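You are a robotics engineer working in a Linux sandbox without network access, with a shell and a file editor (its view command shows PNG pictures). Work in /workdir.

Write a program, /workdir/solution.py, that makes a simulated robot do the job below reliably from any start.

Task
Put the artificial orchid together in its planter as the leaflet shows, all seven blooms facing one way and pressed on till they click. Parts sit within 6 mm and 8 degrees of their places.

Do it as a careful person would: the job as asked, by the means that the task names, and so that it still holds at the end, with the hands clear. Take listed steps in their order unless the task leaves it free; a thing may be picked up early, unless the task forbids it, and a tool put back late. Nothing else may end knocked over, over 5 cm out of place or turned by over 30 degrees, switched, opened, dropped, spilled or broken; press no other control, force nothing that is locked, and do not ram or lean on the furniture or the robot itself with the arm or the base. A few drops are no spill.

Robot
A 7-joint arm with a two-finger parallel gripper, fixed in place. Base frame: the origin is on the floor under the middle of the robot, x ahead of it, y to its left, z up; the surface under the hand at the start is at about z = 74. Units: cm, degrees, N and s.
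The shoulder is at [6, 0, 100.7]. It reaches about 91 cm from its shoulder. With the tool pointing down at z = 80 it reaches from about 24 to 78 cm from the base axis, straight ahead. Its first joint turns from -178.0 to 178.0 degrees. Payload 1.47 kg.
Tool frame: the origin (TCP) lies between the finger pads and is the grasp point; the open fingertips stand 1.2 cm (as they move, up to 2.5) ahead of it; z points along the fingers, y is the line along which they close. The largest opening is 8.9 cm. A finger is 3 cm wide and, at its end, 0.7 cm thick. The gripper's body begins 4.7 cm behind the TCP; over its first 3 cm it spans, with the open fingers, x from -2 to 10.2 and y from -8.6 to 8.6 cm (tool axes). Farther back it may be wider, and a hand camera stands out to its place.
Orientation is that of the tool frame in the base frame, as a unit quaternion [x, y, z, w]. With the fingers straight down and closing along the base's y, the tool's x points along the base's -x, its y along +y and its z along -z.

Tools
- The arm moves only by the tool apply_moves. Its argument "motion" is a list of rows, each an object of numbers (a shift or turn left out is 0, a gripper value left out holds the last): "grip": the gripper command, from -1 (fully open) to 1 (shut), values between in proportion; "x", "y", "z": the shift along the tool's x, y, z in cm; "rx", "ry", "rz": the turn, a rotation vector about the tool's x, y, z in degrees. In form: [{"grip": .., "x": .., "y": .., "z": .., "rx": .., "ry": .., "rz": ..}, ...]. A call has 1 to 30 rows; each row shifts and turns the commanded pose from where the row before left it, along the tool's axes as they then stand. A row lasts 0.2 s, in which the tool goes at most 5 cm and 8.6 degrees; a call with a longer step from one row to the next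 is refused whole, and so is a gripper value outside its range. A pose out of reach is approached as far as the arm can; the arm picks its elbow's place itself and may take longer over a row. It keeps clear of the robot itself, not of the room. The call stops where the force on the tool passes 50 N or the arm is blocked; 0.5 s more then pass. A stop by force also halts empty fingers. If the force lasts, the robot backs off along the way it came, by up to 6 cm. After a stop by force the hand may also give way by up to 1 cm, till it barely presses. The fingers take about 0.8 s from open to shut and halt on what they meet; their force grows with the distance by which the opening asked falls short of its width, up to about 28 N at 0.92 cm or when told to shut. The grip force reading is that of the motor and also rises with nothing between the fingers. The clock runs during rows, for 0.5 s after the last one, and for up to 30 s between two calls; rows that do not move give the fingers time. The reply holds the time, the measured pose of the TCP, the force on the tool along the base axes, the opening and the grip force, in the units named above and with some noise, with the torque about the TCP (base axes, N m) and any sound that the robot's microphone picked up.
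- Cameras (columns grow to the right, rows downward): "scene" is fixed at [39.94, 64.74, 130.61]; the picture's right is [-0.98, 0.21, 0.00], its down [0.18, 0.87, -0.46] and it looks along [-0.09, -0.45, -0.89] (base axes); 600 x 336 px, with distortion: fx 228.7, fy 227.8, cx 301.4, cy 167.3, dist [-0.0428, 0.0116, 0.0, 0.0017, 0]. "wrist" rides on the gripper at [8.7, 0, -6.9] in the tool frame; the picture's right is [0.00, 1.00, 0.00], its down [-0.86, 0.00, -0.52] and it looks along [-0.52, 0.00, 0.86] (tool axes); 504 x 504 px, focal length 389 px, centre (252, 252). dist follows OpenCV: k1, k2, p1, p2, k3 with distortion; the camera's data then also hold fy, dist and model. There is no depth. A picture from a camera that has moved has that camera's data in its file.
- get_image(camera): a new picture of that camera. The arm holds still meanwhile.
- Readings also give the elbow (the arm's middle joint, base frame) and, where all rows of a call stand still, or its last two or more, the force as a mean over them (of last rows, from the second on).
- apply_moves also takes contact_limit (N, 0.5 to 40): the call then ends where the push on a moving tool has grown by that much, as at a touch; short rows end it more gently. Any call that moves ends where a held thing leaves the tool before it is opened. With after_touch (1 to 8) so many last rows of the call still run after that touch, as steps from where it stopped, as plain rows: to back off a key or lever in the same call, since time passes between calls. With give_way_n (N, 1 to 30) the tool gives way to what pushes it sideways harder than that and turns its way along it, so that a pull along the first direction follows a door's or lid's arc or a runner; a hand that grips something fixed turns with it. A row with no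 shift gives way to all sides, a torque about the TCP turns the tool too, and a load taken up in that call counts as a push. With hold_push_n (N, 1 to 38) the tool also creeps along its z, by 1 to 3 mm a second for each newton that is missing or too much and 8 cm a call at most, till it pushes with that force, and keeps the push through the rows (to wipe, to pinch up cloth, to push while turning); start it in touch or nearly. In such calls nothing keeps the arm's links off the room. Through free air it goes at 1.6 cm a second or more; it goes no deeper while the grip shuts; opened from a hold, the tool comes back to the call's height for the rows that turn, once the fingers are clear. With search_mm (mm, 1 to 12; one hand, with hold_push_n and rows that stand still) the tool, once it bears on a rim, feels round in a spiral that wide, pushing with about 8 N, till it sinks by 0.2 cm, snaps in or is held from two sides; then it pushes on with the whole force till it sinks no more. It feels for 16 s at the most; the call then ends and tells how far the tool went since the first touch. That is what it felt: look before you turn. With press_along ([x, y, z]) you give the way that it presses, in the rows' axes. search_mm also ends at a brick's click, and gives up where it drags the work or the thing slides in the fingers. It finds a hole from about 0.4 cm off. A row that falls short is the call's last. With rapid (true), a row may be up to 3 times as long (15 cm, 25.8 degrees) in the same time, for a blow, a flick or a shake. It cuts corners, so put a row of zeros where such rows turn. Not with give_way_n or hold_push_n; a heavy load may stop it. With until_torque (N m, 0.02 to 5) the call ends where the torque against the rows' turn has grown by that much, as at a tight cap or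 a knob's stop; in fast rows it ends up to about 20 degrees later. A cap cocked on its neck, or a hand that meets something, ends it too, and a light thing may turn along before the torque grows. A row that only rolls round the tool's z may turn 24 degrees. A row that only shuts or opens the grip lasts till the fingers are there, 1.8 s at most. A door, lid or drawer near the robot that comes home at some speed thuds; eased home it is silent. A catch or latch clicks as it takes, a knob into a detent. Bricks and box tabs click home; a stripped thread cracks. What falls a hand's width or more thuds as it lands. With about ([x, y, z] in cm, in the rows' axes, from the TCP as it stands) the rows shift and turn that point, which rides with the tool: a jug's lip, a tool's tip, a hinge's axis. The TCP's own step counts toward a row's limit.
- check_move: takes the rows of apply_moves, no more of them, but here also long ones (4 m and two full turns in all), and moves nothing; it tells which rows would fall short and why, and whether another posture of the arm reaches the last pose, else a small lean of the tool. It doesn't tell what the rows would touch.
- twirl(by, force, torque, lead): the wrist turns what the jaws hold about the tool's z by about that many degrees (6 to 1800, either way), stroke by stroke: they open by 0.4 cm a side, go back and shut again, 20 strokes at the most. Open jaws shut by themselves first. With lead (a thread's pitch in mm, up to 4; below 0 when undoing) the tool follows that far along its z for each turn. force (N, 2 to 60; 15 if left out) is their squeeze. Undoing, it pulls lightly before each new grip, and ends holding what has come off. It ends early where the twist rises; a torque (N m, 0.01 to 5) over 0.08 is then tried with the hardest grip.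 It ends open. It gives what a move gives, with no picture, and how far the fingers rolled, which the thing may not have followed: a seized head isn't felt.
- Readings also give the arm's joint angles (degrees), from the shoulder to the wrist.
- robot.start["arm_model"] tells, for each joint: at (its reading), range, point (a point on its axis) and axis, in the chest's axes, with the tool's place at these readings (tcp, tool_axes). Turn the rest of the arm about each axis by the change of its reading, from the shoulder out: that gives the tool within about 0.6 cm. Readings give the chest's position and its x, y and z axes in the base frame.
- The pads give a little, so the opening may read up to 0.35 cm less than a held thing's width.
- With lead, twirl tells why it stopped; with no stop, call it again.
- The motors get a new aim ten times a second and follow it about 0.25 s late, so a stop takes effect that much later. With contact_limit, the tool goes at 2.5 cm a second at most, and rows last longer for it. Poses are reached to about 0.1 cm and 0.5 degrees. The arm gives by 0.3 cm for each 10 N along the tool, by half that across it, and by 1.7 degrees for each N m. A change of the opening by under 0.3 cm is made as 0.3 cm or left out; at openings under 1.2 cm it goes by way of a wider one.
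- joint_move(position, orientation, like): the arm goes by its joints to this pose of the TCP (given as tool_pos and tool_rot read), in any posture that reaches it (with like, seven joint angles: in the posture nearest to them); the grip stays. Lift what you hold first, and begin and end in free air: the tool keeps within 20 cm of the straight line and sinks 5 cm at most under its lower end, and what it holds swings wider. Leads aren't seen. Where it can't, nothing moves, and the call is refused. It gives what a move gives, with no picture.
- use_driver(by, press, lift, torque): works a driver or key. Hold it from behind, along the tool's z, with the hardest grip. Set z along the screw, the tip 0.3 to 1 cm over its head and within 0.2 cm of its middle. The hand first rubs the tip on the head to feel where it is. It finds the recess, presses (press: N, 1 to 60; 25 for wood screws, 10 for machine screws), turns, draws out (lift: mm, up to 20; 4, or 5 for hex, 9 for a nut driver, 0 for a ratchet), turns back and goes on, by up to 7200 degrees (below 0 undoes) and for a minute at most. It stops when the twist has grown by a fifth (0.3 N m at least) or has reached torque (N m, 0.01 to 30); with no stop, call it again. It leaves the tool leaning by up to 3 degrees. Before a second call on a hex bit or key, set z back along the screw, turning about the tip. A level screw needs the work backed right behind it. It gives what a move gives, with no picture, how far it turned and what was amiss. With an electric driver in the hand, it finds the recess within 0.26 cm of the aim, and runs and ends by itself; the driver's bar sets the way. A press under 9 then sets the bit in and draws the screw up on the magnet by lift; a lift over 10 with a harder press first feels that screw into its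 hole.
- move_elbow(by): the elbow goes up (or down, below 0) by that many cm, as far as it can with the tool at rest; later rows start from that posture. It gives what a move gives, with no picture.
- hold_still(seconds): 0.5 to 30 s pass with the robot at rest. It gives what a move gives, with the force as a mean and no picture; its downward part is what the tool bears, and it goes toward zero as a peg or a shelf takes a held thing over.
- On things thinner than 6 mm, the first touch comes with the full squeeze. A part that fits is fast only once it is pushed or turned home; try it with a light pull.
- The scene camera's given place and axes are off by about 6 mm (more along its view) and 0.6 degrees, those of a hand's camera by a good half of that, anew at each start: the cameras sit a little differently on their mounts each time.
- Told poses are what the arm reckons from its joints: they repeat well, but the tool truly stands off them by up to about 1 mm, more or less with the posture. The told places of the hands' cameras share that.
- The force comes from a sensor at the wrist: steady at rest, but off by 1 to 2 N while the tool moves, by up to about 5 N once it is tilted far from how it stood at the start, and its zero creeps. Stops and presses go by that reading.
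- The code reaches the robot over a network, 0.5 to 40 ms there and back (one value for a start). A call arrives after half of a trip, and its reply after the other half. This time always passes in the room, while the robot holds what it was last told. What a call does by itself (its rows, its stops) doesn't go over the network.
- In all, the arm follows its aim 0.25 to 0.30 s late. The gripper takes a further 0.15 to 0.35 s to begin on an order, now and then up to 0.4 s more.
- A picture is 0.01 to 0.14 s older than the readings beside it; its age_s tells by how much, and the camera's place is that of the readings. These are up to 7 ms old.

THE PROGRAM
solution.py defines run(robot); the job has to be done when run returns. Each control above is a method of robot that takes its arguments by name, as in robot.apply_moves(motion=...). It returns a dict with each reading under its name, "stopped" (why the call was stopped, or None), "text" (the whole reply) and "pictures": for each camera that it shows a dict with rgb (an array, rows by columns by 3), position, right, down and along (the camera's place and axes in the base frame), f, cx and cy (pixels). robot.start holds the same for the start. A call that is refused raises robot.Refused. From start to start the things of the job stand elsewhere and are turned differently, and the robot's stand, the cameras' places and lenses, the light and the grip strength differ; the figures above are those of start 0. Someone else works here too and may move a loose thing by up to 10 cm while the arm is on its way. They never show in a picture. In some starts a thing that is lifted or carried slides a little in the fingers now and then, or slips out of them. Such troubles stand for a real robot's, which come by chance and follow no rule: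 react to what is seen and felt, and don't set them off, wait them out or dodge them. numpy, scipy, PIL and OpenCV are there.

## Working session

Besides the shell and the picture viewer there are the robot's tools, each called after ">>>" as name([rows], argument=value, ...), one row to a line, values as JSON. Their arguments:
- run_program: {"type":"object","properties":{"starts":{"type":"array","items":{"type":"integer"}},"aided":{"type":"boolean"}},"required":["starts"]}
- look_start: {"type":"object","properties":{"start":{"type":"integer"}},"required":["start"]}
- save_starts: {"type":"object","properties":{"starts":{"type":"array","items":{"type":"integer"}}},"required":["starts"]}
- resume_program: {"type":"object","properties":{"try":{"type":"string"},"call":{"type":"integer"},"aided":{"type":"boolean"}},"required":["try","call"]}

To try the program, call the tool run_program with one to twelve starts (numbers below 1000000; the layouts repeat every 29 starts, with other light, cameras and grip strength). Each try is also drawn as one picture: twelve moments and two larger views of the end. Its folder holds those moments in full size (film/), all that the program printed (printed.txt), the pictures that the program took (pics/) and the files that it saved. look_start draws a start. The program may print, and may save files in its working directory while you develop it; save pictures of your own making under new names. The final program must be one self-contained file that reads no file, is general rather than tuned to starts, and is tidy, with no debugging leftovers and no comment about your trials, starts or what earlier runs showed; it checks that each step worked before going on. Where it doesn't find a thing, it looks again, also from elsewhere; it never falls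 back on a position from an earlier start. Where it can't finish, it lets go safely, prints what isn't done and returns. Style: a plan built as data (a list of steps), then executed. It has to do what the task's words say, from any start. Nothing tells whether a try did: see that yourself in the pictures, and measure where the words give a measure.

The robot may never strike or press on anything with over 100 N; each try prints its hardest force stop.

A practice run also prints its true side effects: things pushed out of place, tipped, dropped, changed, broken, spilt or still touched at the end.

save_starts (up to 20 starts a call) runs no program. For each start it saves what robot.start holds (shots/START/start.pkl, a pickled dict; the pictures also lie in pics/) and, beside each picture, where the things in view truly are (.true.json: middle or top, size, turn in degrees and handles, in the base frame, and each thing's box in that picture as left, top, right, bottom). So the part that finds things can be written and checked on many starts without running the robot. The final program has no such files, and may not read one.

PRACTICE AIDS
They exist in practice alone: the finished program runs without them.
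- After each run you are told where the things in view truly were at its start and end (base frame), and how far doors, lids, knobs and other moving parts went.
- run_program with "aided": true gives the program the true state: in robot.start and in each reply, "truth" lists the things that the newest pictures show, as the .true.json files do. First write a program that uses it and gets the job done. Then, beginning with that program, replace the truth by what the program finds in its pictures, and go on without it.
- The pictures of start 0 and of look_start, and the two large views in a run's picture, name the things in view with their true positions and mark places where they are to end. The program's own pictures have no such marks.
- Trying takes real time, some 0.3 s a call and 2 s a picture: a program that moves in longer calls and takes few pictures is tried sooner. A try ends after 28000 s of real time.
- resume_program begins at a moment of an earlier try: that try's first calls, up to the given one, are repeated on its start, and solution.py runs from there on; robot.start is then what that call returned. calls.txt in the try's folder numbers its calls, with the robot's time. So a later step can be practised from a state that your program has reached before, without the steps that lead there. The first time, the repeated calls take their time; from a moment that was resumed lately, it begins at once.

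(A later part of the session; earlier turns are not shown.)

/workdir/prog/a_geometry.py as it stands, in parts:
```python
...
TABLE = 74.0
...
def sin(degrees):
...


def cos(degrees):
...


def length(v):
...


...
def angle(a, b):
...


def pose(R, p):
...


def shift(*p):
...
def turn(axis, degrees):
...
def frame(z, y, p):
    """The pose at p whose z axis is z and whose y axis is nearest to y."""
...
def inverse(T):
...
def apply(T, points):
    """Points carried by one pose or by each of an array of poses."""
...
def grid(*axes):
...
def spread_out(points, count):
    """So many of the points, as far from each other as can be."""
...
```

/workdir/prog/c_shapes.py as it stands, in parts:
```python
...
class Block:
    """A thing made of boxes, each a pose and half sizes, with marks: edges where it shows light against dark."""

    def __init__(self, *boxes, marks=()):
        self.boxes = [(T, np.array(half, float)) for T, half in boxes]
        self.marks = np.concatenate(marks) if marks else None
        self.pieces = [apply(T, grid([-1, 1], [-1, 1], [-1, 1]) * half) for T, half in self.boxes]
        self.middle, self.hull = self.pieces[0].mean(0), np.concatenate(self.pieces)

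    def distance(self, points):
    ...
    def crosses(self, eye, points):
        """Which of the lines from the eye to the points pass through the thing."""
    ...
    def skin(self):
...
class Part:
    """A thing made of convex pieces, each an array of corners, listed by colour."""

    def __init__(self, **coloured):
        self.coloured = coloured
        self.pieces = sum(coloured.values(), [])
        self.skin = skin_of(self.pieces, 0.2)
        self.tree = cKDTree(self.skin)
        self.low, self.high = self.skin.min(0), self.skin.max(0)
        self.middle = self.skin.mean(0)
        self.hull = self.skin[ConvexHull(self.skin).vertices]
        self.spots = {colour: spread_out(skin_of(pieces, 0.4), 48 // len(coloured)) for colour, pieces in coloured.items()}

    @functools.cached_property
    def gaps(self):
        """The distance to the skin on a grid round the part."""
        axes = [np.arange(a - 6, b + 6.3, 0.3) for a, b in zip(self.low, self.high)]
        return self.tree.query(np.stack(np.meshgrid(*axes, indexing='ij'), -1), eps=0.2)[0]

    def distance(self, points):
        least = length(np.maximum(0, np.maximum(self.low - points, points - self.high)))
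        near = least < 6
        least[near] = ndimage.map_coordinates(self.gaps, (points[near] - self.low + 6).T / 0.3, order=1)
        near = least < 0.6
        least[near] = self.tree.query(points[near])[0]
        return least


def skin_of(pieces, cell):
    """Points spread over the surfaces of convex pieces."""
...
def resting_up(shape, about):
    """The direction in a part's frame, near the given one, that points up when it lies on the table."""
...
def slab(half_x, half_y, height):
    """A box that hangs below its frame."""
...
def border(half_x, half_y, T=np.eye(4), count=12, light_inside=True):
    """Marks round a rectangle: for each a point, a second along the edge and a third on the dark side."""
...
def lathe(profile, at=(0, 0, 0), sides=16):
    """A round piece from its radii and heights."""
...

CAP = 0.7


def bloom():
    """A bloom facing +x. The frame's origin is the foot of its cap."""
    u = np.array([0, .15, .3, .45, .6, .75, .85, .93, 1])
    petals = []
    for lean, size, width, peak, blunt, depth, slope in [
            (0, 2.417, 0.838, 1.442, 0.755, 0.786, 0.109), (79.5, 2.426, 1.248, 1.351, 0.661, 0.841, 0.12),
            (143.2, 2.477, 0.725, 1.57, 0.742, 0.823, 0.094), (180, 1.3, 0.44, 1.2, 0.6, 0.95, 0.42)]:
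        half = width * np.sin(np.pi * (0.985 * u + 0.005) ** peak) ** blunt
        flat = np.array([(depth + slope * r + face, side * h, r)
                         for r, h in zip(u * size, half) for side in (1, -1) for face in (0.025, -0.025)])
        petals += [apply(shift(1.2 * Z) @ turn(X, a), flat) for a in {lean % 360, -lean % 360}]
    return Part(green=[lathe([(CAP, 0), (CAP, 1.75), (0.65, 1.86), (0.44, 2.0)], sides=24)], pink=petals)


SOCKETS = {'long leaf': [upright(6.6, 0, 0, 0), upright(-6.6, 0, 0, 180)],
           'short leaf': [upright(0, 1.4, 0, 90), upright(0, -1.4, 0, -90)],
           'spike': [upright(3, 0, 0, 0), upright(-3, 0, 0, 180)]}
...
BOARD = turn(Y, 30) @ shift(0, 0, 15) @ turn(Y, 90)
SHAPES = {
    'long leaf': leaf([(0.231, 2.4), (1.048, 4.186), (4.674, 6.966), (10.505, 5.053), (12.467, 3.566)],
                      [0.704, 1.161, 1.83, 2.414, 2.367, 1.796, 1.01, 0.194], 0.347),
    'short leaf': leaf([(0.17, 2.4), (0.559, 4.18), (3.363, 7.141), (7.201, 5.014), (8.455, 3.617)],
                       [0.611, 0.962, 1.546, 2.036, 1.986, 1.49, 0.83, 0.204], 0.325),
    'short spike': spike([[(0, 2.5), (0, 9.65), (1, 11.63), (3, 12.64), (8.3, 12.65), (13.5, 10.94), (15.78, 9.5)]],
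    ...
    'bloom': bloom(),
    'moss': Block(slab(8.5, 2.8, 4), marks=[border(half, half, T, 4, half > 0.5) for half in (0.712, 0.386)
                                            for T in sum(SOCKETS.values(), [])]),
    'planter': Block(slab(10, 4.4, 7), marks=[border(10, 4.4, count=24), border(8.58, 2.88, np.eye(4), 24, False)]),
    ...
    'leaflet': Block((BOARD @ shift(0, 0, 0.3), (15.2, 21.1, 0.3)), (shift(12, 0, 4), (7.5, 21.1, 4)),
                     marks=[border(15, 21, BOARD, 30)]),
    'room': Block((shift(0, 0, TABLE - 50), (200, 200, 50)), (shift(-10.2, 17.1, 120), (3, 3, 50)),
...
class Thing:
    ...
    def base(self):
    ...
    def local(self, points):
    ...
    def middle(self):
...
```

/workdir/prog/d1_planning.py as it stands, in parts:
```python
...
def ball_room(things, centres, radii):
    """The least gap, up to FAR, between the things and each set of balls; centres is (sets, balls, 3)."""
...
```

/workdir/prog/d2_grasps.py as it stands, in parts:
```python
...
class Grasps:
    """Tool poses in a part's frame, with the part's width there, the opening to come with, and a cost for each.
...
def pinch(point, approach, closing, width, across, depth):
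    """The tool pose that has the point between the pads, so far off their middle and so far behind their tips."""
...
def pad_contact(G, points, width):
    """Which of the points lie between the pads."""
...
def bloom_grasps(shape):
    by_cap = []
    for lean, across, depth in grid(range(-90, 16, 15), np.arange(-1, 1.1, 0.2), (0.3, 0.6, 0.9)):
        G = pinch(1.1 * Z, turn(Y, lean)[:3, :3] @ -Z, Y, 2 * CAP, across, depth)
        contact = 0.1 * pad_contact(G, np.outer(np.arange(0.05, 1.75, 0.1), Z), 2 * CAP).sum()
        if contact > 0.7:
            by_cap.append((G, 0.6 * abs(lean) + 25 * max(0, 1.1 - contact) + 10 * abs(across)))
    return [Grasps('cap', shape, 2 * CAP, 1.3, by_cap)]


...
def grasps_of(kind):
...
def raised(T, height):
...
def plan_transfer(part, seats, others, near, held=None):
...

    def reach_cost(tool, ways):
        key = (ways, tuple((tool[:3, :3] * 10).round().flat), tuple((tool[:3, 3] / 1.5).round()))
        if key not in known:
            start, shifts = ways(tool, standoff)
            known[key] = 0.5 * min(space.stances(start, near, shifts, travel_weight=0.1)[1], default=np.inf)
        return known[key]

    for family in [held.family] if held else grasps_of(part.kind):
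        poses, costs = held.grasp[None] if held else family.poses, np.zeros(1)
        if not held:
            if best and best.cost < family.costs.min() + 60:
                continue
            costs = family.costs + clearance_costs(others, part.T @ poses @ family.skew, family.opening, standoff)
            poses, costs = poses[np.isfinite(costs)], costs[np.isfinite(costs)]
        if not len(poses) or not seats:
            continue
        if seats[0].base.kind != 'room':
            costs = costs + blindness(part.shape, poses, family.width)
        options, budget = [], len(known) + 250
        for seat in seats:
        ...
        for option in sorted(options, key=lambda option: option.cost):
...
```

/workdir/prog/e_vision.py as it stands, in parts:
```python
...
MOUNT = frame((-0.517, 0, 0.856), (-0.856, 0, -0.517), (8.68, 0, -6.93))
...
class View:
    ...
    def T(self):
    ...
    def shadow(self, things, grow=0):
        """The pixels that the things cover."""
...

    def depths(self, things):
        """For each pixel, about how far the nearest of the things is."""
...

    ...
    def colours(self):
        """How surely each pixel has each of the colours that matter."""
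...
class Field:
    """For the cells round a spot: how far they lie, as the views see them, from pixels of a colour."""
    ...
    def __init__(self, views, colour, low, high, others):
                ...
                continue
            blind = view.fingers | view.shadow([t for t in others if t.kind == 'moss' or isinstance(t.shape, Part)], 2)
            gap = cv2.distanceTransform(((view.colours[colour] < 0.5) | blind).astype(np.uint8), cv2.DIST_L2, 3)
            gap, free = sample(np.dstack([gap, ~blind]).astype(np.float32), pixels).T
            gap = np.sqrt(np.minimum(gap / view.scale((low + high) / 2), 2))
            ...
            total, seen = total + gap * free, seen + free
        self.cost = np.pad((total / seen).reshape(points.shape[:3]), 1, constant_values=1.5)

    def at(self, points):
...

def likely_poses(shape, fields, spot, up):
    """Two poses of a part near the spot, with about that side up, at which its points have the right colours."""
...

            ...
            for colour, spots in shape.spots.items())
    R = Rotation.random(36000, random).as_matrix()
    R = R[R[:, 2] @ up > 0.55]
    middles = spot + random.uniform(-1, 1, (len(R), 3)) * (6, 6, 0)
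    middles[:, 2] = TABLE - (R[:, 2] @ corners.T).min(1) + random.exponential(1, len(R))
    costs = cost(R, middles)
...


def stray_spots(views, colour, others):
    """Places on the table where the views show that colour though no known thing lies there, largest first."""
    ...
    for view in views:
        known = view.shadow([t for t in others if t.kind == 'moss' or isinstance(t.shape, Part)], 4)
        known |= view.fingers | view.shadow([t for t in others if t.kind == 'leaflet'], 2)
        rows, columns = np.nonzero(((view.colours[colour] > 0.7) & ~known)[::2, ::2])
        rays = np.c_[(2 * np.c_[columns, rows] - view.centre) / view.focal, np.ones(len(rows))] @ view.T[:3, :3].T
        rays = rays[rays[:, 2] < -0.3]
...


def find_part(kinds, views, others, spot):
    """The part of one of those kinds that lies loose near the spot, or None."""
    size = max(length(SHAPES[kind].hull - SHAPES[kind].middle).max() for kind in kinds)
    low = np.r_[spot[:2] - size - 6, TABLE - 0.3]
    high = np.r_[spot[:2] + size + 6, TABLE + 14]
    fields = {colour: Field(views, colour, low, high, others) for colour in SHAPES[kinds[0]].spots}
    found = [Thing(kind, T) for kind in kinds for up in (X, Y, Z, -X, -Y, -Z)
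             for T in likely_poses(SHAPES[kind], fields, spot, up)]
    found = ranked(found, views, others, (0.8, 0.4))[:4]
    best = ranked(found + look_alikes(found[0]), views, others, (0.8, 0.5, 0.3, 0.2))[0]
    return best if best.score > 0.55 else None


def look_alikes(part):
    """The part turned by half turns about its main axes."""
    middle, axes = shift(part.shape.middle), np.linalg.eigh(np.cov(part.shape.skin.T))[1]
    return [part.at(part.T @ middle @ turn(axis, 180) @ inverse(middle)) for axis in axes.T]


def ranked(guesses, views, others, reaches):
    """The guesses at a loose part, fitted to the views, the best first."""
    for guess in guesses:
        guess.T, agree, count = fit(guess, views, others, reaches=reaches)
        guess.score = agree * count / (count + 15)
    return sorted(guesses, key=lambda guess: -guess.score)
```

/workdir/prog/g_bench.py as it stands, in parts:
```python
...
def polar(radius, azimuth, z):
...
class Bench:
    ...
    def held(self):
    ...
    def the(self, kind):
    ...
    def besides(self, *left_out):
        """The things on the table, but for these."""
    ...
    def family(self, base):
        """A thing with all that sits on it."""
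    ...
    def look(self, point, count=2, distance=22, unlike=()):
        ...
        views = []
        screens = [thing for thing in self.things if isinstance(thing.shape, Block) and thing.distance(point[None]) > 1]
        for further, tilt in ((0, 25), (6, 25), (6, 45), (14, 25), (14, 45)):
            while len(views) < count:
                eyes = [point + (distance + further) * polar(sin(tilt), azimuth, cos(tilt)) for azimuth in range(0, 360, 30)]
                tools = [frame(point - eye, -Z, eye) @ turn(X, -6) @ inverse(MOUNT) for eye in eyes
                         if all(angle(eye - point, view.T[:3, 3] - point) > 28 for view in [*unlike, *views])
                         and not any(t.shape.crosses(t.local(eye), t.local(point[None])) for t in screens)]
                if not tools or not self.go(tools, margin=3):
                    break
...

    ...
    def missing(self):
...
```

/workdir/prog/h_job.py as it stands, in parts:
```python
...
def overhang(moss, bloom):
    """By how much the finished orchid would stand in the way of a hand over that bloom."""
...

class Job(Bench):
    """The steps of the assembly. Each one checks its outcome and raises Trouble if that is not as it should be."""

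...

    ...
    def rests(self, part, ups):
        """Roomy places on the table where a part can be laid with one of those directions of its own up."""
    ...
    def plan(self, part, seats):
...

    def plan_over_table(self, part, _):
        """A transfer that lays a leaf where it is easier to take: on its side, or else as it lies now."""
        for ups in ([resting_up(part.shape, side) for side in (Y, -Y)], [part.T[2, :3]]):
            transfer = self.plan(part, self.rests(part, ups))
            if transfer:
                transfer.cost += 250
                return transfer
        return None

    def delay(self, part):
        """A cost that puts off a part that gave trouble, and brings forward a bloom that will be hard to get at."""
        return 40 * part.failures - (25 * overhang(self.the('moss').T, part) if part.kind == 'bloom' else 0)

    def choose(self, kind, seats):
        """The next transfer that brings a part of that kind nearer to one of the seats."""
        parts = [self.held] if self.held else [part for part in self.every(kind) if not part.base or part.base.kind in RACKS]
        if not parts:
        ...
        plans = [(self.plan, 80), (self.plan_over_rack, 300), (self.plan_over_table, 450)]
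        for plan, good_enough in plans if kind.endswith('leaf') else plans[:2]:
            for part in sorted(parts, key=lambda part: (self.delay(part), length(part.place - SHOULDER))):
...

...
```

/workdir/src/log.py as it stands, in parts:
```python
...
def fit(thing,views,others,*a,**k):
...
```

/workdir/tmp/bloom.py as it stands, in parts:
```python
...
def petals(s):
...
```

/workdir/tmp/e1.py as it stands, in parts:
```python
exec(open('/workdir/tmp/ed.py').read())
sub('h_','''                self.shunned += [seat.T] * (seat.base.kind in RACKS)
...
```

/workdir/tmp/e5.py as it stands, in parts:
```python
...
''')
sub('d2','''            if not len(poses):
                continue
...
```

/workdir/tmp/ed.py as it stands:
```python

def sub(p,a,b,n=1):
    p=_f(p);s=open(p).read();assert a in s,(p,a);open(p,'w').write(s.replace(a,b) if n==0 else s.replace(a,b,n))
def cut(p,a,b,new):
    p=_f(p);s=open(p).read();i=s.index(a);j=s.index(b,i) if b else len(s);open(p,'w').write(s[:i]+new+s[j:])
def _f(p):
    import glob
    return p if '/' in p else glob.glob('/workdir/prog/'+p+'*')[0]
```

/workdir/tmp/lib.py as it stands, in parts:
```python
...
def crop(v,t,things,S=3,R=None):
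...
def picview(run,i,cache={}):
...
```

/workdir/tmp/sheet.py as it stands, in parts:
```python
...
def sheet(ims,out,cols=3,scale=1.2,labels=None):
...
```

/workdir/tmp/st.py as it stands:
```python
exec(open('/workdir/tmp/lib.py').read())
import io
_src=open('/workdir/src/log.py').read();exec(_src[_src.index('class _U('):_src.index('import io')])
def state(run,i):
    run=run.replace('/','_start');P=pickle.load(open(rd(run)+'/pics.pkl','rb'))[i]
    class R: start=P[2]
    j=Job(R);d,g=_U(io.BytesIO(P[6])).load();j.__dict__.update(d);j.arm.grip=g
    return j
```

View /workdir/tmp/a.png

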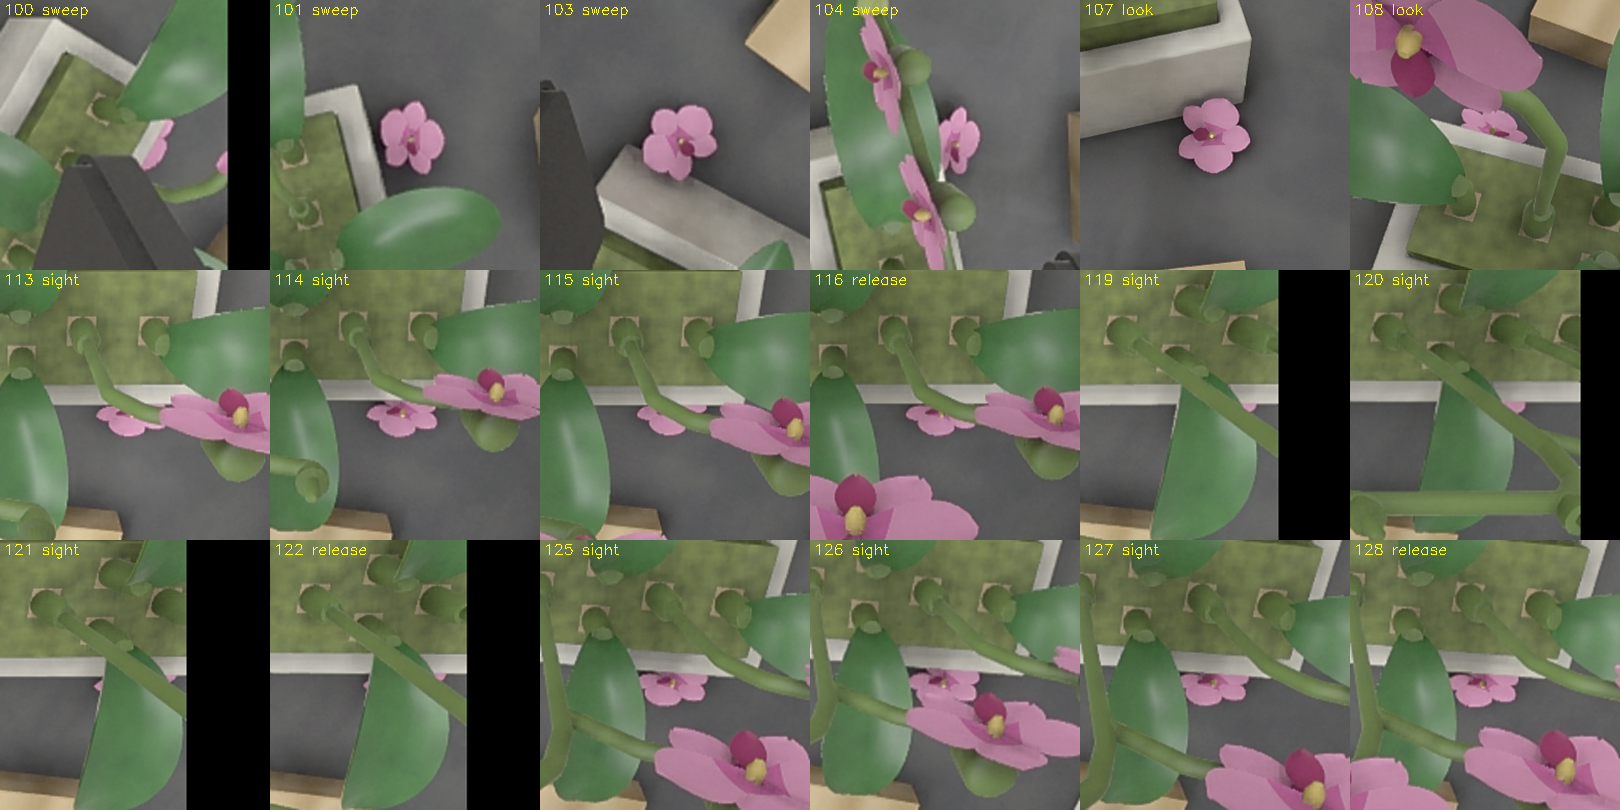

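```bash
cd /workdir && cat > tmp/m1.py <<'E'
exec(open('/workdir/tmp/st.py').read())
j=state('039/46',108)
V=[picview('039_start46',i)[0] for i in range(98,111)]
print([v.name for v in V]);print(j.missing())
others=j.besides()
sp=stray_spots(V[:9],'pink',others);print(np.round(sp,1))
spot=np.array([62.8,-4,76])
for views in (V[:9],V[:11]):
    size=3;low=np.r_[spot[:2]-9,TABLE-.3];high=np.r_[spot[:2]+9,TABLE+14]
    fields={c:Field(views,c,low,high,others) for c in SHAPES['bloom'].spots}
    found=[Thing('bloom',T) for up in (X,Y,Z,-X,-Y,-Z) for T in likely_poses(SHAPES['bloom'],fields,spot,up)]
    for f in found: print(f.middle.round(1),f.T[:3,0].round(2),f.T[:3,2].round(2))
    found=ranked(found,views,others,(0.8,0.4))
    for f in found[:5]: print('  ',f.middle.round(1),f.T[:3,0].round(2),f.T[:3,2].round(2),round(f.score,2))
    b=ranked(found[:4]+look_alikes(found[0]),views,others,(0.8,0.5,0.3,0.2))
    for f in b[:3]: print('    ',f.middle.round(1),f.T[:3,0].round(2),f.T[:3,2].round(2),round(f.score,2))
E
time python tmp/m1.py
```

```text
['sweep', 'sweep', 'sweep', 'sweep', 'sweep', 'sweep', 'sweep', 'sweep', 'sweep', 'look', 'look', 'look', 'look']
['bloom']
[[62.6 -4.7 76. ]]
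[61.3 -1.3 75.1] [ 0.82 -0.1   0.56] [-0.57  0.02  0.82]
[62.2 -1.2 74.8] [-0.09 -0.64  0.77] [-0.99  0.01 -0.1 ]
[61.6 -1.5 74.9] [-0.19 -0.66  0.72] [-0.92 -0.13 -0.36]
[62.1 -1.4 75.9] [ 0.91 -0.39 -0.16] [-0.41 -0.71 -0.58]
[61.7 -1.3 75.5] [ 0.97 -0.01 -0.22] [0.22 0.02 0.97]
[61.8 -1.4 75.4] [ 0.96 -0.2   0.18] [-0.18  0.04  0.98]
[61.9 -1.6 75.5] [ 0.63 -0.57 -0.52] [-0.71 -0.17 -0.68]
[61.6 -1.4 75.7] [-0.16 -0.82 -0.55] [-0.22 -0.51  0.83]
[62.2 -1.3 75.2] [-0.52 -0.73  0.44] [ 0.85 -0.43  0.31]
[62.1 -1.5 75.9] [ 0.49 -0.83  0.26] [ 0.83  0.36 -0.43]
[62.1 -1.6 75.6] [ 0.69 -0.63 -0.36] [-0.58 -0.19 -0.79]
[62.1 -1.6 75.5] [ 0.77 -0.49  0.4 ] [ 0.55  0.21 -0.81]
   [61.6 -1.3 75.3] [ 0.79 -0.34  0.51] [-0.49  0.14  0.86] 0.46
   [62.  -1.6 74.9] [-0.22 -0.53  0.82] [-0.94 -0.11 -0.32] 0.41
   [61.8 -2.  75.4] [-0.23 -0.96  0.18] [ 0.9  -0.14  0.41] 0.39
   [62.1 -1.7 75.8] [ 0.19 -0.51  0.84] [-0.98 -0.05  0.19] 0.37
   [62.2 -2.2 75.8] [ 0.68 -0.63  0.37] [ 0.55  0.11 -0.83] 0.34
     [62.5 -2.1 76.7] [-0.03 -0.67  0.74] [-0.98  0.15  0.09] 0.49
     [61.7 -2.1 75.5] [-0.18 -0.98  0.13] [ 0.88 -0.1   0.46] 0.48
     [61.4 -1.6 75.7] [ 0.85 -0.29  0.44] [-0.44  0.07  0.89] 0.42
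[61.7 -1.5 75.1] [ 0.68 -0.39  0.62] [ 0.72  0.19 -0.67]
[61.9 -1.4 75. ] [ 0.33 -0.67  0.67] [-0.94 -0.24  0.23]
[62.  -1.4 74.9] [ 0.14 -0.6   0.79] [-0.96 -0.29 -0.05]
[62.3 -1.5 75.5] [ 0.63 -0.66  0.41] [-0.75 -0.38  0.54]
[62.1 -1.4 75.9] [ 0.86 -0.41 -0.31] [0.39 0.12 0.91]
[61.7 -1.4 75.4] [ 0.96 -0.15  0.25] [-0.24  0.07  0.97]
[61.6 -1.3 74.9] [-0.12 -0.44 -0.89] [-0.48 -0.76  0.44]
[61.9 -1.  74.5] [ 0.04 -0.2  -0.98] [ 0.86  0.51 -0.07]
[61.9 -1.4 74.9] [ 0.44 -0.56  0.7 ] [ 0.89  0.39 -0.24]
[61.4 -1.5 75.8] [-0.26 -0.96 -0.08] [ 0.57 -0.22  0.79]
[62.1 -1.6 75.9] [ 0.79 -0.59  0.15] [ 0.2   0.02 -0.98]
[61.8 -1.5 75.6] [-0.43 -0.73  0.53] [-0.71 -0.08 -0.7 ]
   [62.2 -1.9 75.7] [-0.12 -0.34 -0.93] [-0.43 -0.83  0.35] 0.45
   [62.1 -1.9 75.2] [ 0.69 -0.57  0.44] [ 0.57  0.06 -0.82] 0.44
   [62.3 -2.  76.4] [ 0.08 -0.58  0.81] [0.97 0.22 0.05] 0.43
   [62.5 -2.2 76.4] [ 0.19 -0.8   0.56] [-0.96 -0.02  0.3 ] 0.36
   [62.2 -1.9 75.9] [ 0.   -0.21 -0.98] [ 0.92  0.39 -0.08] 0.36
     [62.3 -2.1 76.7] [-0.03 -0.66  0.75] [0.97 0.17 0.18] 0.47
     [62.  -2.2 75.3] [0.17 0.3  0.94] [-0.36 -0.86  0.35] 0.46
     [62.1 -2.  75.9] [-0.09 -0.39 -0.92] [-0.37 -0.84  0.4 ] 0.42
real	0m6.781s
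user	0m6.667s
sys	0m0.272s
```

```bash
cd /workdir && grep -n "tall spike moss 1" runs/039_start47/log.txt | head -2; awk '/fit_parts tall spike moss 1/{c++} c>=1' runs/039_start47/log.txt | head -48 | cut -c1-190; python tmp/h7.py 039_start47 039_start46 036_start41 039_start41 2>&1 | tail -30
```

```text
342: 882.2  fit_parts tall spike moss 1
394: 989.8  fit_parts tall spike moss 1
 882.2  fit_parts tall spike moss 1
 882.2    plan tall spike[72.2,22.3,77.0] [1] -> <tall spike[72.2,22.3,77.0] bend0 lean 28/30 seat:moss[3.0,0.0,0.0]0 cost 105> (3s)
 882.2   choose tall spike [1] -> <tall spike[72.2,22.3,77.0] bend0 lean 28/30 seat:moss[3.0,0.0,0.0]0 cost 105> (3s)
 882.2   pick <tall spike[72.2,22.3,77.0] bend0 lean 28/30 seat:moss[3.0,0.0,0.0]0 cost 105>
 896.9     #103 track spike rack True (1.0, 43) [ 0.01  0.04 -0.02] [-0.  -0.  -0.1] err [0.  0.1 0. ]
 896.9     #103 track tall spike True (0.99, 321) [-0.01  0.03  0.01] [ 0.   0.1 -0.1] err [-0.   0.   0.1]
 900.3      move 4 left [-0.02 -0.   -0.07] F [0.4 0.8 0.2] w 2.16 
 900.3      shut w 0.61 F [0.2, 0.9, 0.1]
 904.5     #104 track_hold tall spike True ((0.57, 201), (1.0, 209), 77) [-4.26  6.31  2.2 ] [-0.2 28.4 -0.6] err [ 0.4 -0.6  1.7]
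 904.5    plan tall spike[67.9,28.7,83.8] [1] -> None 
 904.5     plan tall spike[67.9,28.7,83.8] [24] -> <tall spike[67.9,28.7,83.8] bend0 lean 28/58 seat:leaf rack[-11.1,-2.0,0.0]90 cost 227> 
 904.5    plan_over_rack tall spike[67.9,28.7,83.8] [1] -> <tall spike[67.9,28.7,83.8] bend0 lean 28/58 seat:leaf rack[-11.1,-2.0,0.0]90 cost 274> 
 904.5   choose tall spike [1] -> <tall spike[67.9,28.7,83.8] bend0 lean 28/58 seat:leaf rack[-11.1,-2.0,0.0]90 cost 274> 
 904.5   place seat:leaf rack[-11.1,-2.0,0.0]90
 920.0     #105 track_hold tall spike True ((1.0, 188), (1.0, 155), 3) [-0. -0.  0.] [ 0.  0. -0.] err [ 0.2 -0.1  2. ]
 920.0     #105 track leaf rack None (0.0, 0) [0. 0. 0.] [0. 0. 0.] err [0.1 0.  0. ]
 923.2     #106 track_hold tall spike True ((0.99, 188), (0.99, 158), 3) [-0. -0.  0.] [ 0.  0. -0.] err [ 0.2 -0.2  1.9]
 923.2     #106 track leaf rack None (0.0, 0) [0. 0. 0.] [0. 0. 0.] err [0.1 0.  0. ]
 927.3     #107 track_hold tall spike True ((1.0, 188), (1.0, 161), 3) [0. 0. 0.] [-0.  0. -0.] err [ 0.2 -0.1  1.9]
 927.3     #107 track leaf rack None (0.0, 0) [0. 0. 0.] [0. 0. 0.] err [0.1 0.  0. ]
 929.9      move 2 left [ 0.06 -0.04 -1.75] F [0.1 1.9 1.2] w 0.61 STOP
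 930.9      #108 track_hold tall spike True ((1.0, 188), (1.0, 153), 3) [-0. -0.  0.] [ 0.  0. -0.] err [ 0.2 -0.1  1.9]
 932.4       move 8 left [-0.12  0.   -1.71] F [-0.3  1.6  1.1] w 0.61 STOP
 933.4      #109 track_hold tall spike True ((0.98, 189), (1.0, 188), 3) [-0. -0.  0.] [0. 0. 0.] err [ 0.2 -0.1  1.9]
 933.4    push_home seat:leaf rack[-11.1,-2.0,0.0]90 2.27 -> False 
 938.4     #110 track_hold tall spike True ((1.0, 190), (1.0, 155), 3) [0. 0. 0.] [-0.  0. -0.] err [ 0.2 -0.2  1.9]
 938.4     #110 track leaf rack None (0.0, 0) [0. 0. 0.] [0. 0. 0.] err [-0.   0.1  0. ]
 942.5     #111 track_hold tall spike True ((1.0, 190), (1.0, 153), 3) [-0. -0.  0.] [0. 0. 0.] err [ 0.2 -0.1  1.9]
 942.5     #111 track leaf rack None (0.0, 0) [0. 0. 0.] [0. 0. 0.] err [0.1 0.  0. ]
 945.1      move 2 left [-0.01  0.04 -1.72] F [0.4 1.3 1.1] w 0.61 STOP
 946.1      #112 track_hold tall spike True ((1.0, 189), (1.0, 162), 3) [-0. -0.  0.] [0. 0. 0.] err [ 0.2 -0.2  1.8]
 947.5       move 8 left [-0.02 -0.07 -1.73] F [0.6 0.9 1.4] w 0.61 STOP
 948.6      #113 track_hold tall spike True ((0.96, 190), (1.0, 172), 77) [ 0.42 -0.68 -0.33] [ 0.2  4.6 -0.1] err [ 0.2 -0.2  1.2]
 948.6    push_home seat:leaf rack[-11.1,-2.0,0.0]90 2.27 -> False 
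 955.2     #114 track_hold tall spike True ((0.98, 220), (0.97, 245), 3) [ 0.18 -0.15 -0.1 ] [-0.2  0.7 -0. ] err [ 0.3 -0.4  0.9]
 955.2     #114 track leaf rack None (0.0, 0) [0. 0. 0.] [0. 0. 0.] err [0.1 0.  0. ]
 958.0      move 5 left [ 0.05  0.03 -0.92] F [0.6 1.4 1.3] w 0.61 STOP
 959.8    TROUBLE the tall spike met something on its way
 959.8  survey
 989.8    #123 track planter True (0.97, 138) [-0.03  0.04  0.01] [-0.  -0.  -0.2] err [ 0.1 -0.   0. ]
 989.8    #123 track leaf rack True (1.0, 231) [ 0.   -0.03 -0.  ] [ 0. -0.  0.] err [ 0.1 -0.   0. ]
 989.8    #123 track bloom rack True (1.0, 152) [-0.04  0.06 -0.02] [ 0.   0.  -0.1] 
 989.8    #123 track leaflet True ((0.69, 139), (0.64, 140), 25) [-0.03  0.18 -0.45] [0.1 0.  0.1] 
 989.8    #123 track spike rack True (1.0, 200) [0.04 0.02 0.01] [0. 0. 0.] 
 989.8    #123 track moss True (0.97, 158) [ 0.02 -0.01  0.01] [-0.  0. -0.] err [-0.   0.1  0. ]
 989.8  fit_parts moss planter 1
 989.8  make_room
 989.8  fit_parts long leaf moss 2
36/41 #47.1 leaf faces0 z-0.1 d0.2 [0,-2,-11] | #71.1 bloom cap0 z-0.0 d0.1 [0,2,5] | #77.1 bloom cap0 z0.1 d0.1 [0,2,-10]
39/41 #13.1 moss sides0 z-0.7 d0.7 [0,0,0] | #39.0 leaf edges0 z-0.8 d1.4 [0,-10,0] | #47.1 leaf faces0 z-0.3 d0.9 [1,-2,0] | #74.1 bloom cap0 z0.1 d0.1 [-1,2,-11] | #93.1 bloom cap0 z0.1 d0.1 [0,4,-8] | #111.1 bloom cap0 z-0.0 d0.1 [0,1,6]
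39/46 #13.1 moss sides0 z-0.3 d0.3 [-1,0,0] | OUT the bloom sl | #124.0 bloom cap0 z0.1 d0.1 [1,-1,-5]
39/47 #95.3 bloom cap0 z0.0 d0.0 [0,1,6] | #104.0 spike bend0 z2.2 d7.9 [0,28,-1]
```

```bash
cd /workdir && python tmp/sh3.py 3 039/47:103,104,107
```

```text
(no output)
```

View /workdir/tmp/a.png

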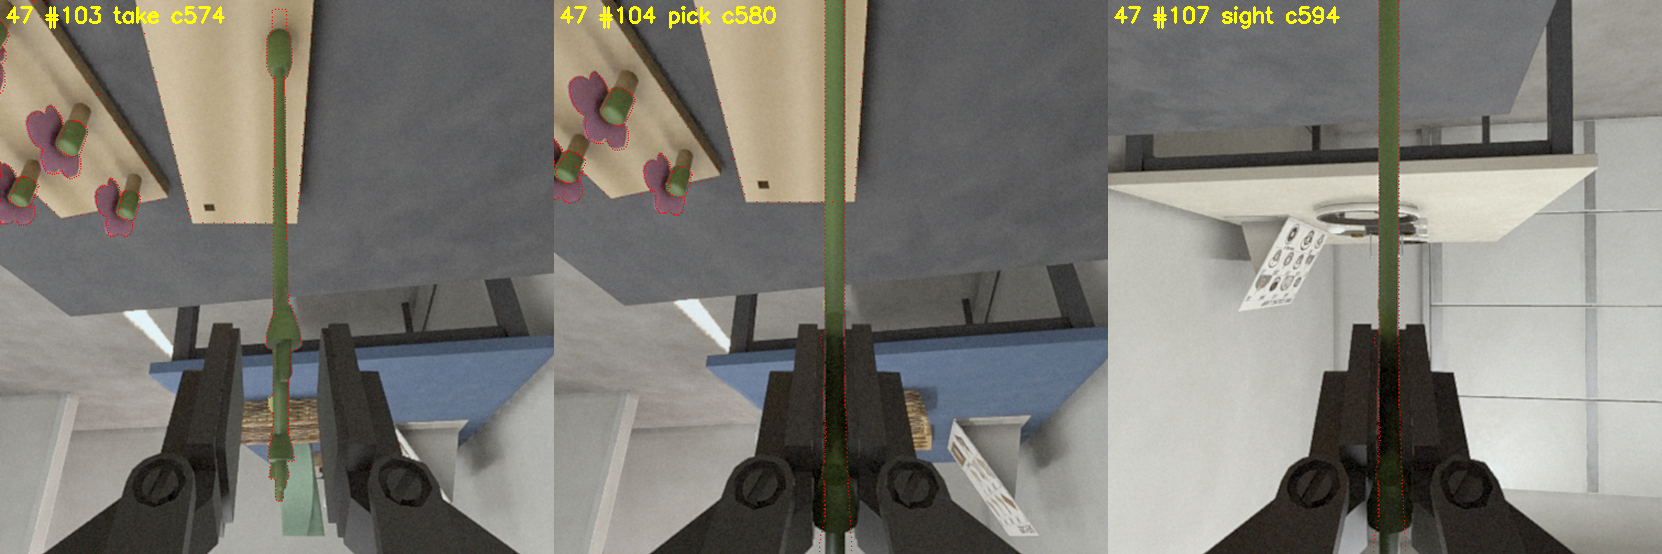

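```bash
cd /workdir && mkdir -p tmp/bak && cp -r prog tmp/bak/prog_039 && python - <<'E'
exec(open('tmp/ed.py').read())
# colours of things
sub('c_','''    def __init__(self, *boxes, marks=()):
        self.boxes = [(T, np.array(half, float)) for T, half in boxes]
''','''    def __init__(self, *boxes, marks=(), coloured=()):
        self.boxes, self.coloured = [(T, np.array(half, float)) for T, half in boxes], coloured
''')
sub('c_','''    """A thing made of convex pieces, each an array of corners, listed by colour."""

    def __init__(self, **coloured):
        self.coloured = coloured
''','''    """A thing made of convex pieces, each an array of corners, listed by colour with the main colour first."""

    def __init__(self, **coloured):
        self.coloured, self.colour = coloured, next(iter(coloured))
''')
sub('c_','''        self.spots = {colour: spread_out(skin_of(pieces, 0.4), 48 // len(coloured)) for colour, pieces in coloured.items()}
''','''        self.spots = {colour: spread_out(skin_of(pieces, 0.4), 48) for colour, pieces in coloured.items()}
''')
sub('c_','''    return Part(green=[lathe([(CAP, 0), (CAP, 1.75), (0.65, 1.86), (0.44, 2.0)], sides=24)], pink=petals)''',
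'''    return Part(pink=petals, green=[lathe([(CAP, 0), (CAP, 1.75), (0.65, 1.86), (0.44, 2.0)], sides=24)])''')
sub('c_','''    'moss': Block(slab(8.5, 2.8, 4), marks=[border(half, half, T, 4, half > 0.5) for half in (0.712, 0.386)
                                            for T in sum(SOCKETS.values(), [])]),''','''    'moss': Block(slab(8.5, 2.8, 4), coloured=['green'], marks=[
        border(half, half, T, 4, half > 0.5) for half in (0.712, 0.386) for T in sum(SOCKETS.values(), [])]),''')
sub('c_','''                     marks=[border(15, 21, BOARD, 30)]),''','''                     coloured=['green', 'pink'], marks=[border(15, 21, BOARD, 30)]),''')
sub('e_','''    def depths(self, things):''','''    def stray(self, colour, things, grow):
        """The pixels that have that colour, though none of the things can give it to them."""
        known = self.fingers | self.shadow([thing for thing in things if colour in thing.shape.coloured], grow)
        return (self.colours[colour] > 0.6) & ~known

    def depths(self, things):''')
sub('e_','''            blind = view.fingers | view.shadow([t for t in others if t.kind == 'moss' or isinstance(t.shape, Part)], 2)
            gap = cv2.distanceTransform(((view.colours[colour] < 0.5) | blind).astype(np.uint8), cv2.DIST_L2, 3)
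''','''            stray = view.stray(colour, others, 2)
            blind = view.fingers | view.shadow([t for t in others if t.shape.coloured], 2) & ~stray
            gap = cv2.distanceTransform((~stray).astype(np.uint8), cv2.DIST_L2, 3)
''')
sub('e_','''        self.cost = np.pad((total / seen).reshape(points.shape[:3]), 1, constant_values=1.5)
''','''        buried = np.any([block.distance(flat) < -self.CELL for block in blocks], 0)
        self.cost = np.pad(np.where(buried, 1.5, total / seen).reshape(points.shape[:3]), 1, constant_values=1.5)
''')
cut('e_','def likely_poses','    R = Rotation.random(','''def likely_poses(shape, field, spot, up):
    """Two poses of a part near the spot, with about that side up, at which its points have the right colour."""
    random = np.random.default_rng(0)
    corners, spots = spread_out(shape.hull, 12) - shape.middle, shape.spots[shape.colour] - shape.middle

    def cost(R, middles):
        hover = np.abs(middles[:, 2] + (R[:, 2] @ corners.T).min(1) - TABLE)
        return (0.01 * np.minimum(hover, 4) + 0.5 * np.maximum(0, 0.55 - R[:, 2] @ up)
                + field.at(spots @ R.transpose(0, 2, 1) + middles[:, None]).mean(1))
''')
sub('e_',"Rotation.random(36000, random)","Rotation.random(54000, random)")
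sub('e_',"+ random.exponential(1, len(R))","+ 12 * random.random(len(R)) ** 4")
sub('e_','''        known = view.shadow([t for t in others if t.kind == 'moss' or isinstance(t.shape, Part)], 4)
        known |= view.fingers | view.shadow([t for t in others if t.kind == 'leaflet'], 2)
        rows, columns = np.nonzero(((view.colours[colour] > 0.7) & ~known)[::2, ::2])
''','''        rows, columns = np.nonzero(view.stray(colour, others, 4)[::2, ::2])
''')
cut('e_','def find_part',None,'''def find_part(kinds, views, others, spot):
    """The part of one of those kinds that lies loose near the spot, or None."""
    size = max(length(SHAPES[kind].hull - SHAPES[kind].middle).max() for kind in kinds)
    low, high = np.r_[spot[:2] - size - 6, TABLE - 0.3], np.r_[spot[:2] + size + 6, TABLE + 20]
    field = Field(views, SHAPES[kinds[0]].colour, low, high, others)
    found = [Thing(kind, T) for kind in kinds for up in (X, Y, Z, -X, -Y, -Z)
             for T in likely_poses(SHAPES[kind], field, spot, up)]
    found = ranked(found, views, others, (0.8, 0.4))[:4]
    best = ranked(found + look_alikes(found[0]), views, others, (0.8, 0.5, 0.3, 0.2))[0]
    return best if best.score > 0.55 else None


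def look_alikes(part):
    """The part turned by half turns about its main axes; a bloom also with each petal in the place of another."""
    middle, axes = shift(part.shape.middle), np.linalg.eigh(np.cov(part.shape.skin.T))[1]
    turns = [turn(axis, 180) for axis in axes.T]
    if part.kind == 'bloom':
        middle, turns = shift(PETALS), [turn(X, roll) @ turn(Z, flip) for roll, flip in grid(range(0, 360, 72), (0, 180))]
    return [part.at(part.T @ middle @ T @ inverse(middle)) for T in turns]


def ranked(guesses, views, others, reaches):
    """The guesses at a loose part, fitted to the views, the best first. One that is sunk in a block loses."""
    for guess in guesses:
        guess.T, agree, count = fit(guess, views, others, reaches=reaches)
        sunk = -min(other.distance(apply(guess.T, guess.shape.hull)).min() for other in others)
        guess.score = agree * count / (count + 15) - 0.2 * np.clip(sunk - 0.5, 0, 1)
    return sorted(guesses, key=lambda guess: -guess.score)


''')
sub('c_','CAP = 0.7\n','CAP = 0.7\nPETALS = np.array([1.0, 0, 1.2])\n')
E
cat > tmp/m1.py <<'E'
exec(open('/workdir/tmp/st.py').read())
j=state('039/46',108)
V=[picview('039_start46',i)[0] for i in range(98,111)]
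others=j.besides()
sp=stray_spots(V[:9],'pink',others);print(np.round(sp,1))
for views in (V[:9],V[:11],V[9:11]):
    t=time.time();f=find_part(['bloom'],views,others,sp[0]);print(time.time()-t)
    if f: print(f.middle.round(1),f.T[:3,0].round(2),f.T[:3,2].round(2),round(f.score,2),[round(x.score,2) for x in ranked(look_alikes(f),views,others,(0.6,0.3,0.15))])
sheet([crop(v,f,[f],4) for v in (V[3],V[5],V[9],V[10])],'/workdir/tmp/a.png',4,1,list('abcd'))
E
python tmp/m1.py; cat tmp/k2.py
```

```text
[[62.6 -4.6 76. ]]
8.358989238739014
[62.5 -4.1 75.3] [-0.05 -0.55  0.83] [ 0.99 -0.14 -0.04] 0.9 [np.float64(0.9), np.float64(0.69), np.float64(0.64), np.float64(0.59), np.float64(0.58), np.float64(0.55), np.float64(0.39), np.float64(0.39), np.float64(0.38), np.float64(0.35)]
5.297351598739624
[62.5 -4.1 75.3] [-0.05 -0.55  0.83] [ 0.99 -0.14 -0.03] 0.93 [np.float64(0.94), np.float64(0.6), np.float64(0.56), np.float64(0.52), np.float64(0.52), np.float64(0.47), np.float64(0.38), np.float64(0.36), np.float64(0.35), np.float64(0.32)]
2.264359712600708
[62.5 -4.1 75.2] [-0.05 -0.56  0.83] [ 0.99 -0.14 -0.04] 0.88 [np.float64(0.88), np.float64(0.57), np.float64(0.45), np.float64(0.42), np.float64(0.41), np.float64(0.36), np.float64(0.35), np.float64(0.3), np.float64(0.3), np.float64(0.27)]
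exec(open('/workdir/tmp/lib.py').read())
class R: start={'joint angles':[15,2,0,108,0,69,-130.],'gripper_width':8}
for s in map(int,sys.argv[1:]):
    t0=time.time();j=Job(R);cam,V=views_of(rawlog(s),j.camera);S=[v for v in V if v.name=='survey'];tr=truth_of(s)
    j.start_afresh(S);j.find_blocks(S);j.find_in_racks(S);j.find_loose(S)
    tr=tr if isinstance(tr,list) else list(tr.values())
    out=[]
    for t in j.things[1:]:
        c=apply(t.T,(t.shape.hull.min(0)+t.shape.hull.max(0))/2)
        D=[c-x['centre'] for x in tr if NAME.get(x['name'])==t.kind]
        e=min(D,key=length) if D else np.full(3,99)
        if length(e[:2])>(.5 if t.kind!='leaflet' else 1.5) or (t.kind=='leaflet' and t.score<1.4) or (isinstance(t.shape,Part) and not t.seat and t.score<.85): out.append('%s %s s%.2f'%(t.kind,e.round(1),t.score))
    print(s,len(j.things),j.missing(),[k for k in PATTERNS if not j.every(k)],out,'%.0fs'%(time.time()-t0),flush=True)
    pickle.dump((cam.mount,cam.gain,[(t.kind,t.T) for t in j.things[1:]]),open(f'/workdir/tmp/new{s}.pkl','wb'))
```

View /workdir/tmp/a.png

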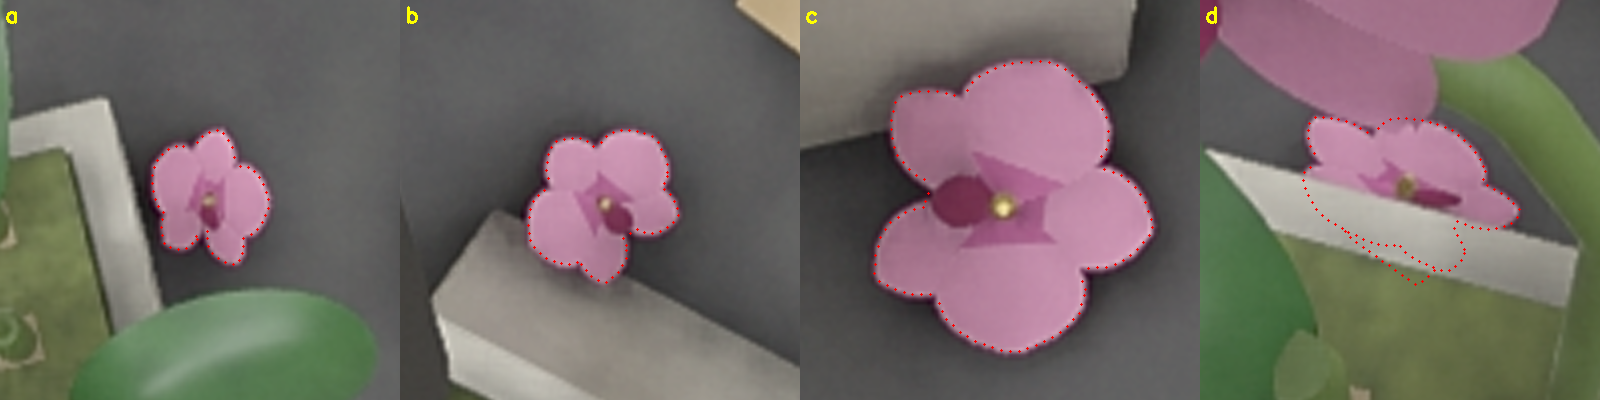

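```bash
cd /workdir && python - <<'E'
exec(open('tmp/ed.py').read())
sub('d2','''    return [Grasps('cap', shape, 2 * CAP, 1.3, by_cap)]
''','''    by_petals, petals = [], np.concatenate(shape.coloured['pink']) - PETALS
    for roll in (0, 38, -38, 70, -70, 90):
        closing = turn(X, roll)[:3, :3] @ Y
        tips = petals[[(petals @ closing).argmin(), (petals @ closing).argmax()]]
        middle = PETALS + closing * (tips @ closing).mean()
        for lean, across, depth in grid(range(-105, 106, 15), (-0.9, 0, 0.9), (0.6, 1.1, 1.8)):
            G = pinch(middle, turn(closing, lean)[:3, :3] @ -X, closing, 4.7, across, depth)
            if pad_contact(G, PETALS + tips, 4.7).all():
                by_petals.append((G, 100 + 10 * abs(across) + 10 * abs(depth - 1.3)))
    return [Grasps('cap', shape, 2 * CAP, 1.3, by_cap), Grasps('petals', shape, 4.7, 1.3, by_petals)]
''')
sub('d2','''    for family in [held.family] if held else grasps_of(part.kind):
        poses,''','''    for family in [held.family] if held else grasps_of(part.kind):
        if not seats or (seats[0].base.sort == 'spike' and family.name != 'cap'):
            continue
        poses,''')
sub('d2','''        if not len(poses) or not seats:''','''        if not len(poses):''')
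cut('h_','    def plan_over_table','    def choose','''    def plan_over_table(self, part, _):
        """A transfer that lays a part where it is easier to take: with a better side up, or else as it lies now."""
        for ups in [*best_sides(part), [part.T[2, :3]]]:
            transfer = self.plan(part, self.rests(part, ups))
            if transfer:
                transfer.cost += 250
                return transfer
        return None

    def delay(self, part):
        """A cost that puts off a part that gave trouble, and brings forward a bloom that will be hard to get at."""
        if part.kind != 'bloom':
            return 40 * part.failures
        return 40 * part.failures - 25 * overhang(self.the('moss').T, part) - (0 if part.seat else 400)

''')
sub('h_','''class Job(Bench):''','''def best_sides(part):
    """Groups of directions in a part, the best first, that may point up as it is laid on the table."""
    if part.sort == 'leaf':
        return [[resting_up(part.shape, side) for side in (Y, -Y)]]
    if part.sort == 'bloom':
        return [[-cos(tilt) * X + sin(tilt) * side for side in (Y, -Y, Z, -Z)] for tilt in (25, 55)]
    return [[cos(tilt) * side + sin(tilt) * Z for side in (Y, -Y)] for tilt in (0, 25, 45) if part.sort == 'spike']


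class Job(Bench):''')
sub('h_',"for plan, good_enough in plans if kind.endswith('leaf') else plans[:2]:","for plan, good_enough in plans:")
sub('g_','''        screens = [thing for thing in self.things if isinstance(thing.shape, Block) and thing.distance(point[None]) > 1]
        for further, tilt in ((0, 25), (6, 25), (6, 45), (14, 25), (14, 45)):
            while len(views) < count:
                eyes = [point + (distance + further) * polar(sin(tilt), azimuth, cos(tilt)) for azimuth in range(0, 360, 30)]
                tools = [frame(point - eye, -Z, eye) @ turn(X, -6) @ inverse(MOUNT) for eye in eyes
                         if all(angle(eye - point, view.T[:3, 3] - point) > 28 for view in [*unlike, *views])
                         and not any(t.shape.crosses(t.local(eye), t.local(point[None])) for t in screens)]
''','''        screens = [thing for thing in self.besides() if thing.distance(point[None]) > 0.7]
        for further, tilt in ((0, 25), (6, 25), (6, 45), (14, 25), (14, 45), (6, 60)):
            ways = np.array([polar(sin(tilt), azimuth, cos(tilt)) for azimuth in range(0, 360, 30)])
            lines = point + ways[:, None] * np.arange(1, distance, 0.5)[:, None]
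            eyes = point + (distance + further) * ways[ball_room(screens, lines, np.zeros(lines.shape[1])) > 0.3]
            while len(views) < count:
                tools = [frame(point - eye, -Z, eye) @ turn(X, -6) @ inverse(MOUNT) for eye in eyes
                         if all(angle(eye - point, view.T[:3, 3] - point) > 28 for view in [*unlike, *views])]
''')
E
cat > tmp/m2.py <<'E'
exec(open('/workdir/tmp/st.py').read())
j=state('039/46',108)
V=[picview('039_start46',i)[0] for i in range(98,111)]
t=time.time();F=grasps_of('bloom');print(time.time()-t,[len(f.poses) for f in F])
print(np.unique(np.round(angle(F[0].poses[:,:3,2],-Z)),return_counts=True))
print(np.unique(np.round(angle(F[1].poses[:,:3,1],Y)),return_counts=True))
f=find_part(['bloom'],V[:11],j.besides(),np.array([62.6,-4.6,76]));j.things.append(f);f.examined=True
def d(x): return x and f"<{x.family.name} roll {angle(x.grasp[:3,1],Y):.0f} lean {angle((x.part.T@x.grasp)[:3,2],-Z):.0f}/{angle((x.seat.T@x.grasp)[:3,2],-Z):.0f} {x.seat.base.kind} {x.seat.T[:3,3].round(1)} up {x.seat.T[2,:3].round(2)} cost {x.cost:.0f}>"
seats=j.seats('bloom',j.the('tall spike'))
for k in range(4):
    for p in (j.plan,j.plan_over_rack,j.plan_over_table):
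        t=time.time();x=p(f,seats);print(p.__name__,d(x),'%.1fs'%(time.time()-t))
    if not x: break
    f.T=x.seat.T
    if f.T[2,0]<0: f.T=pose(frame(f.T[:3,2]*(1,1,0),np.cross(f.T[:3,2],-Z),0)[:3,:3],f.place)
    f.T=raised(f.T,TABLE-apply(f.T,f.shape.hull)[:,2].min());print(f.T[2,:3].round(2))
E
python tmp/m2.py
```

```text
0.8174822330474854 [116, 1246]
(array([ 0., 15., 30., 45., 60., 75., 90.]), array([12, 10,  6,  6, 10, 28, 44]))
(array([  0.,  38.,  70.,  90., 110., 142., 180.]), array([135, 210, 196, 164, 196, 210, 135]))
plan None 0.0s
plan_over_rack None 0.2s
plan_over_table None 0.9s
```

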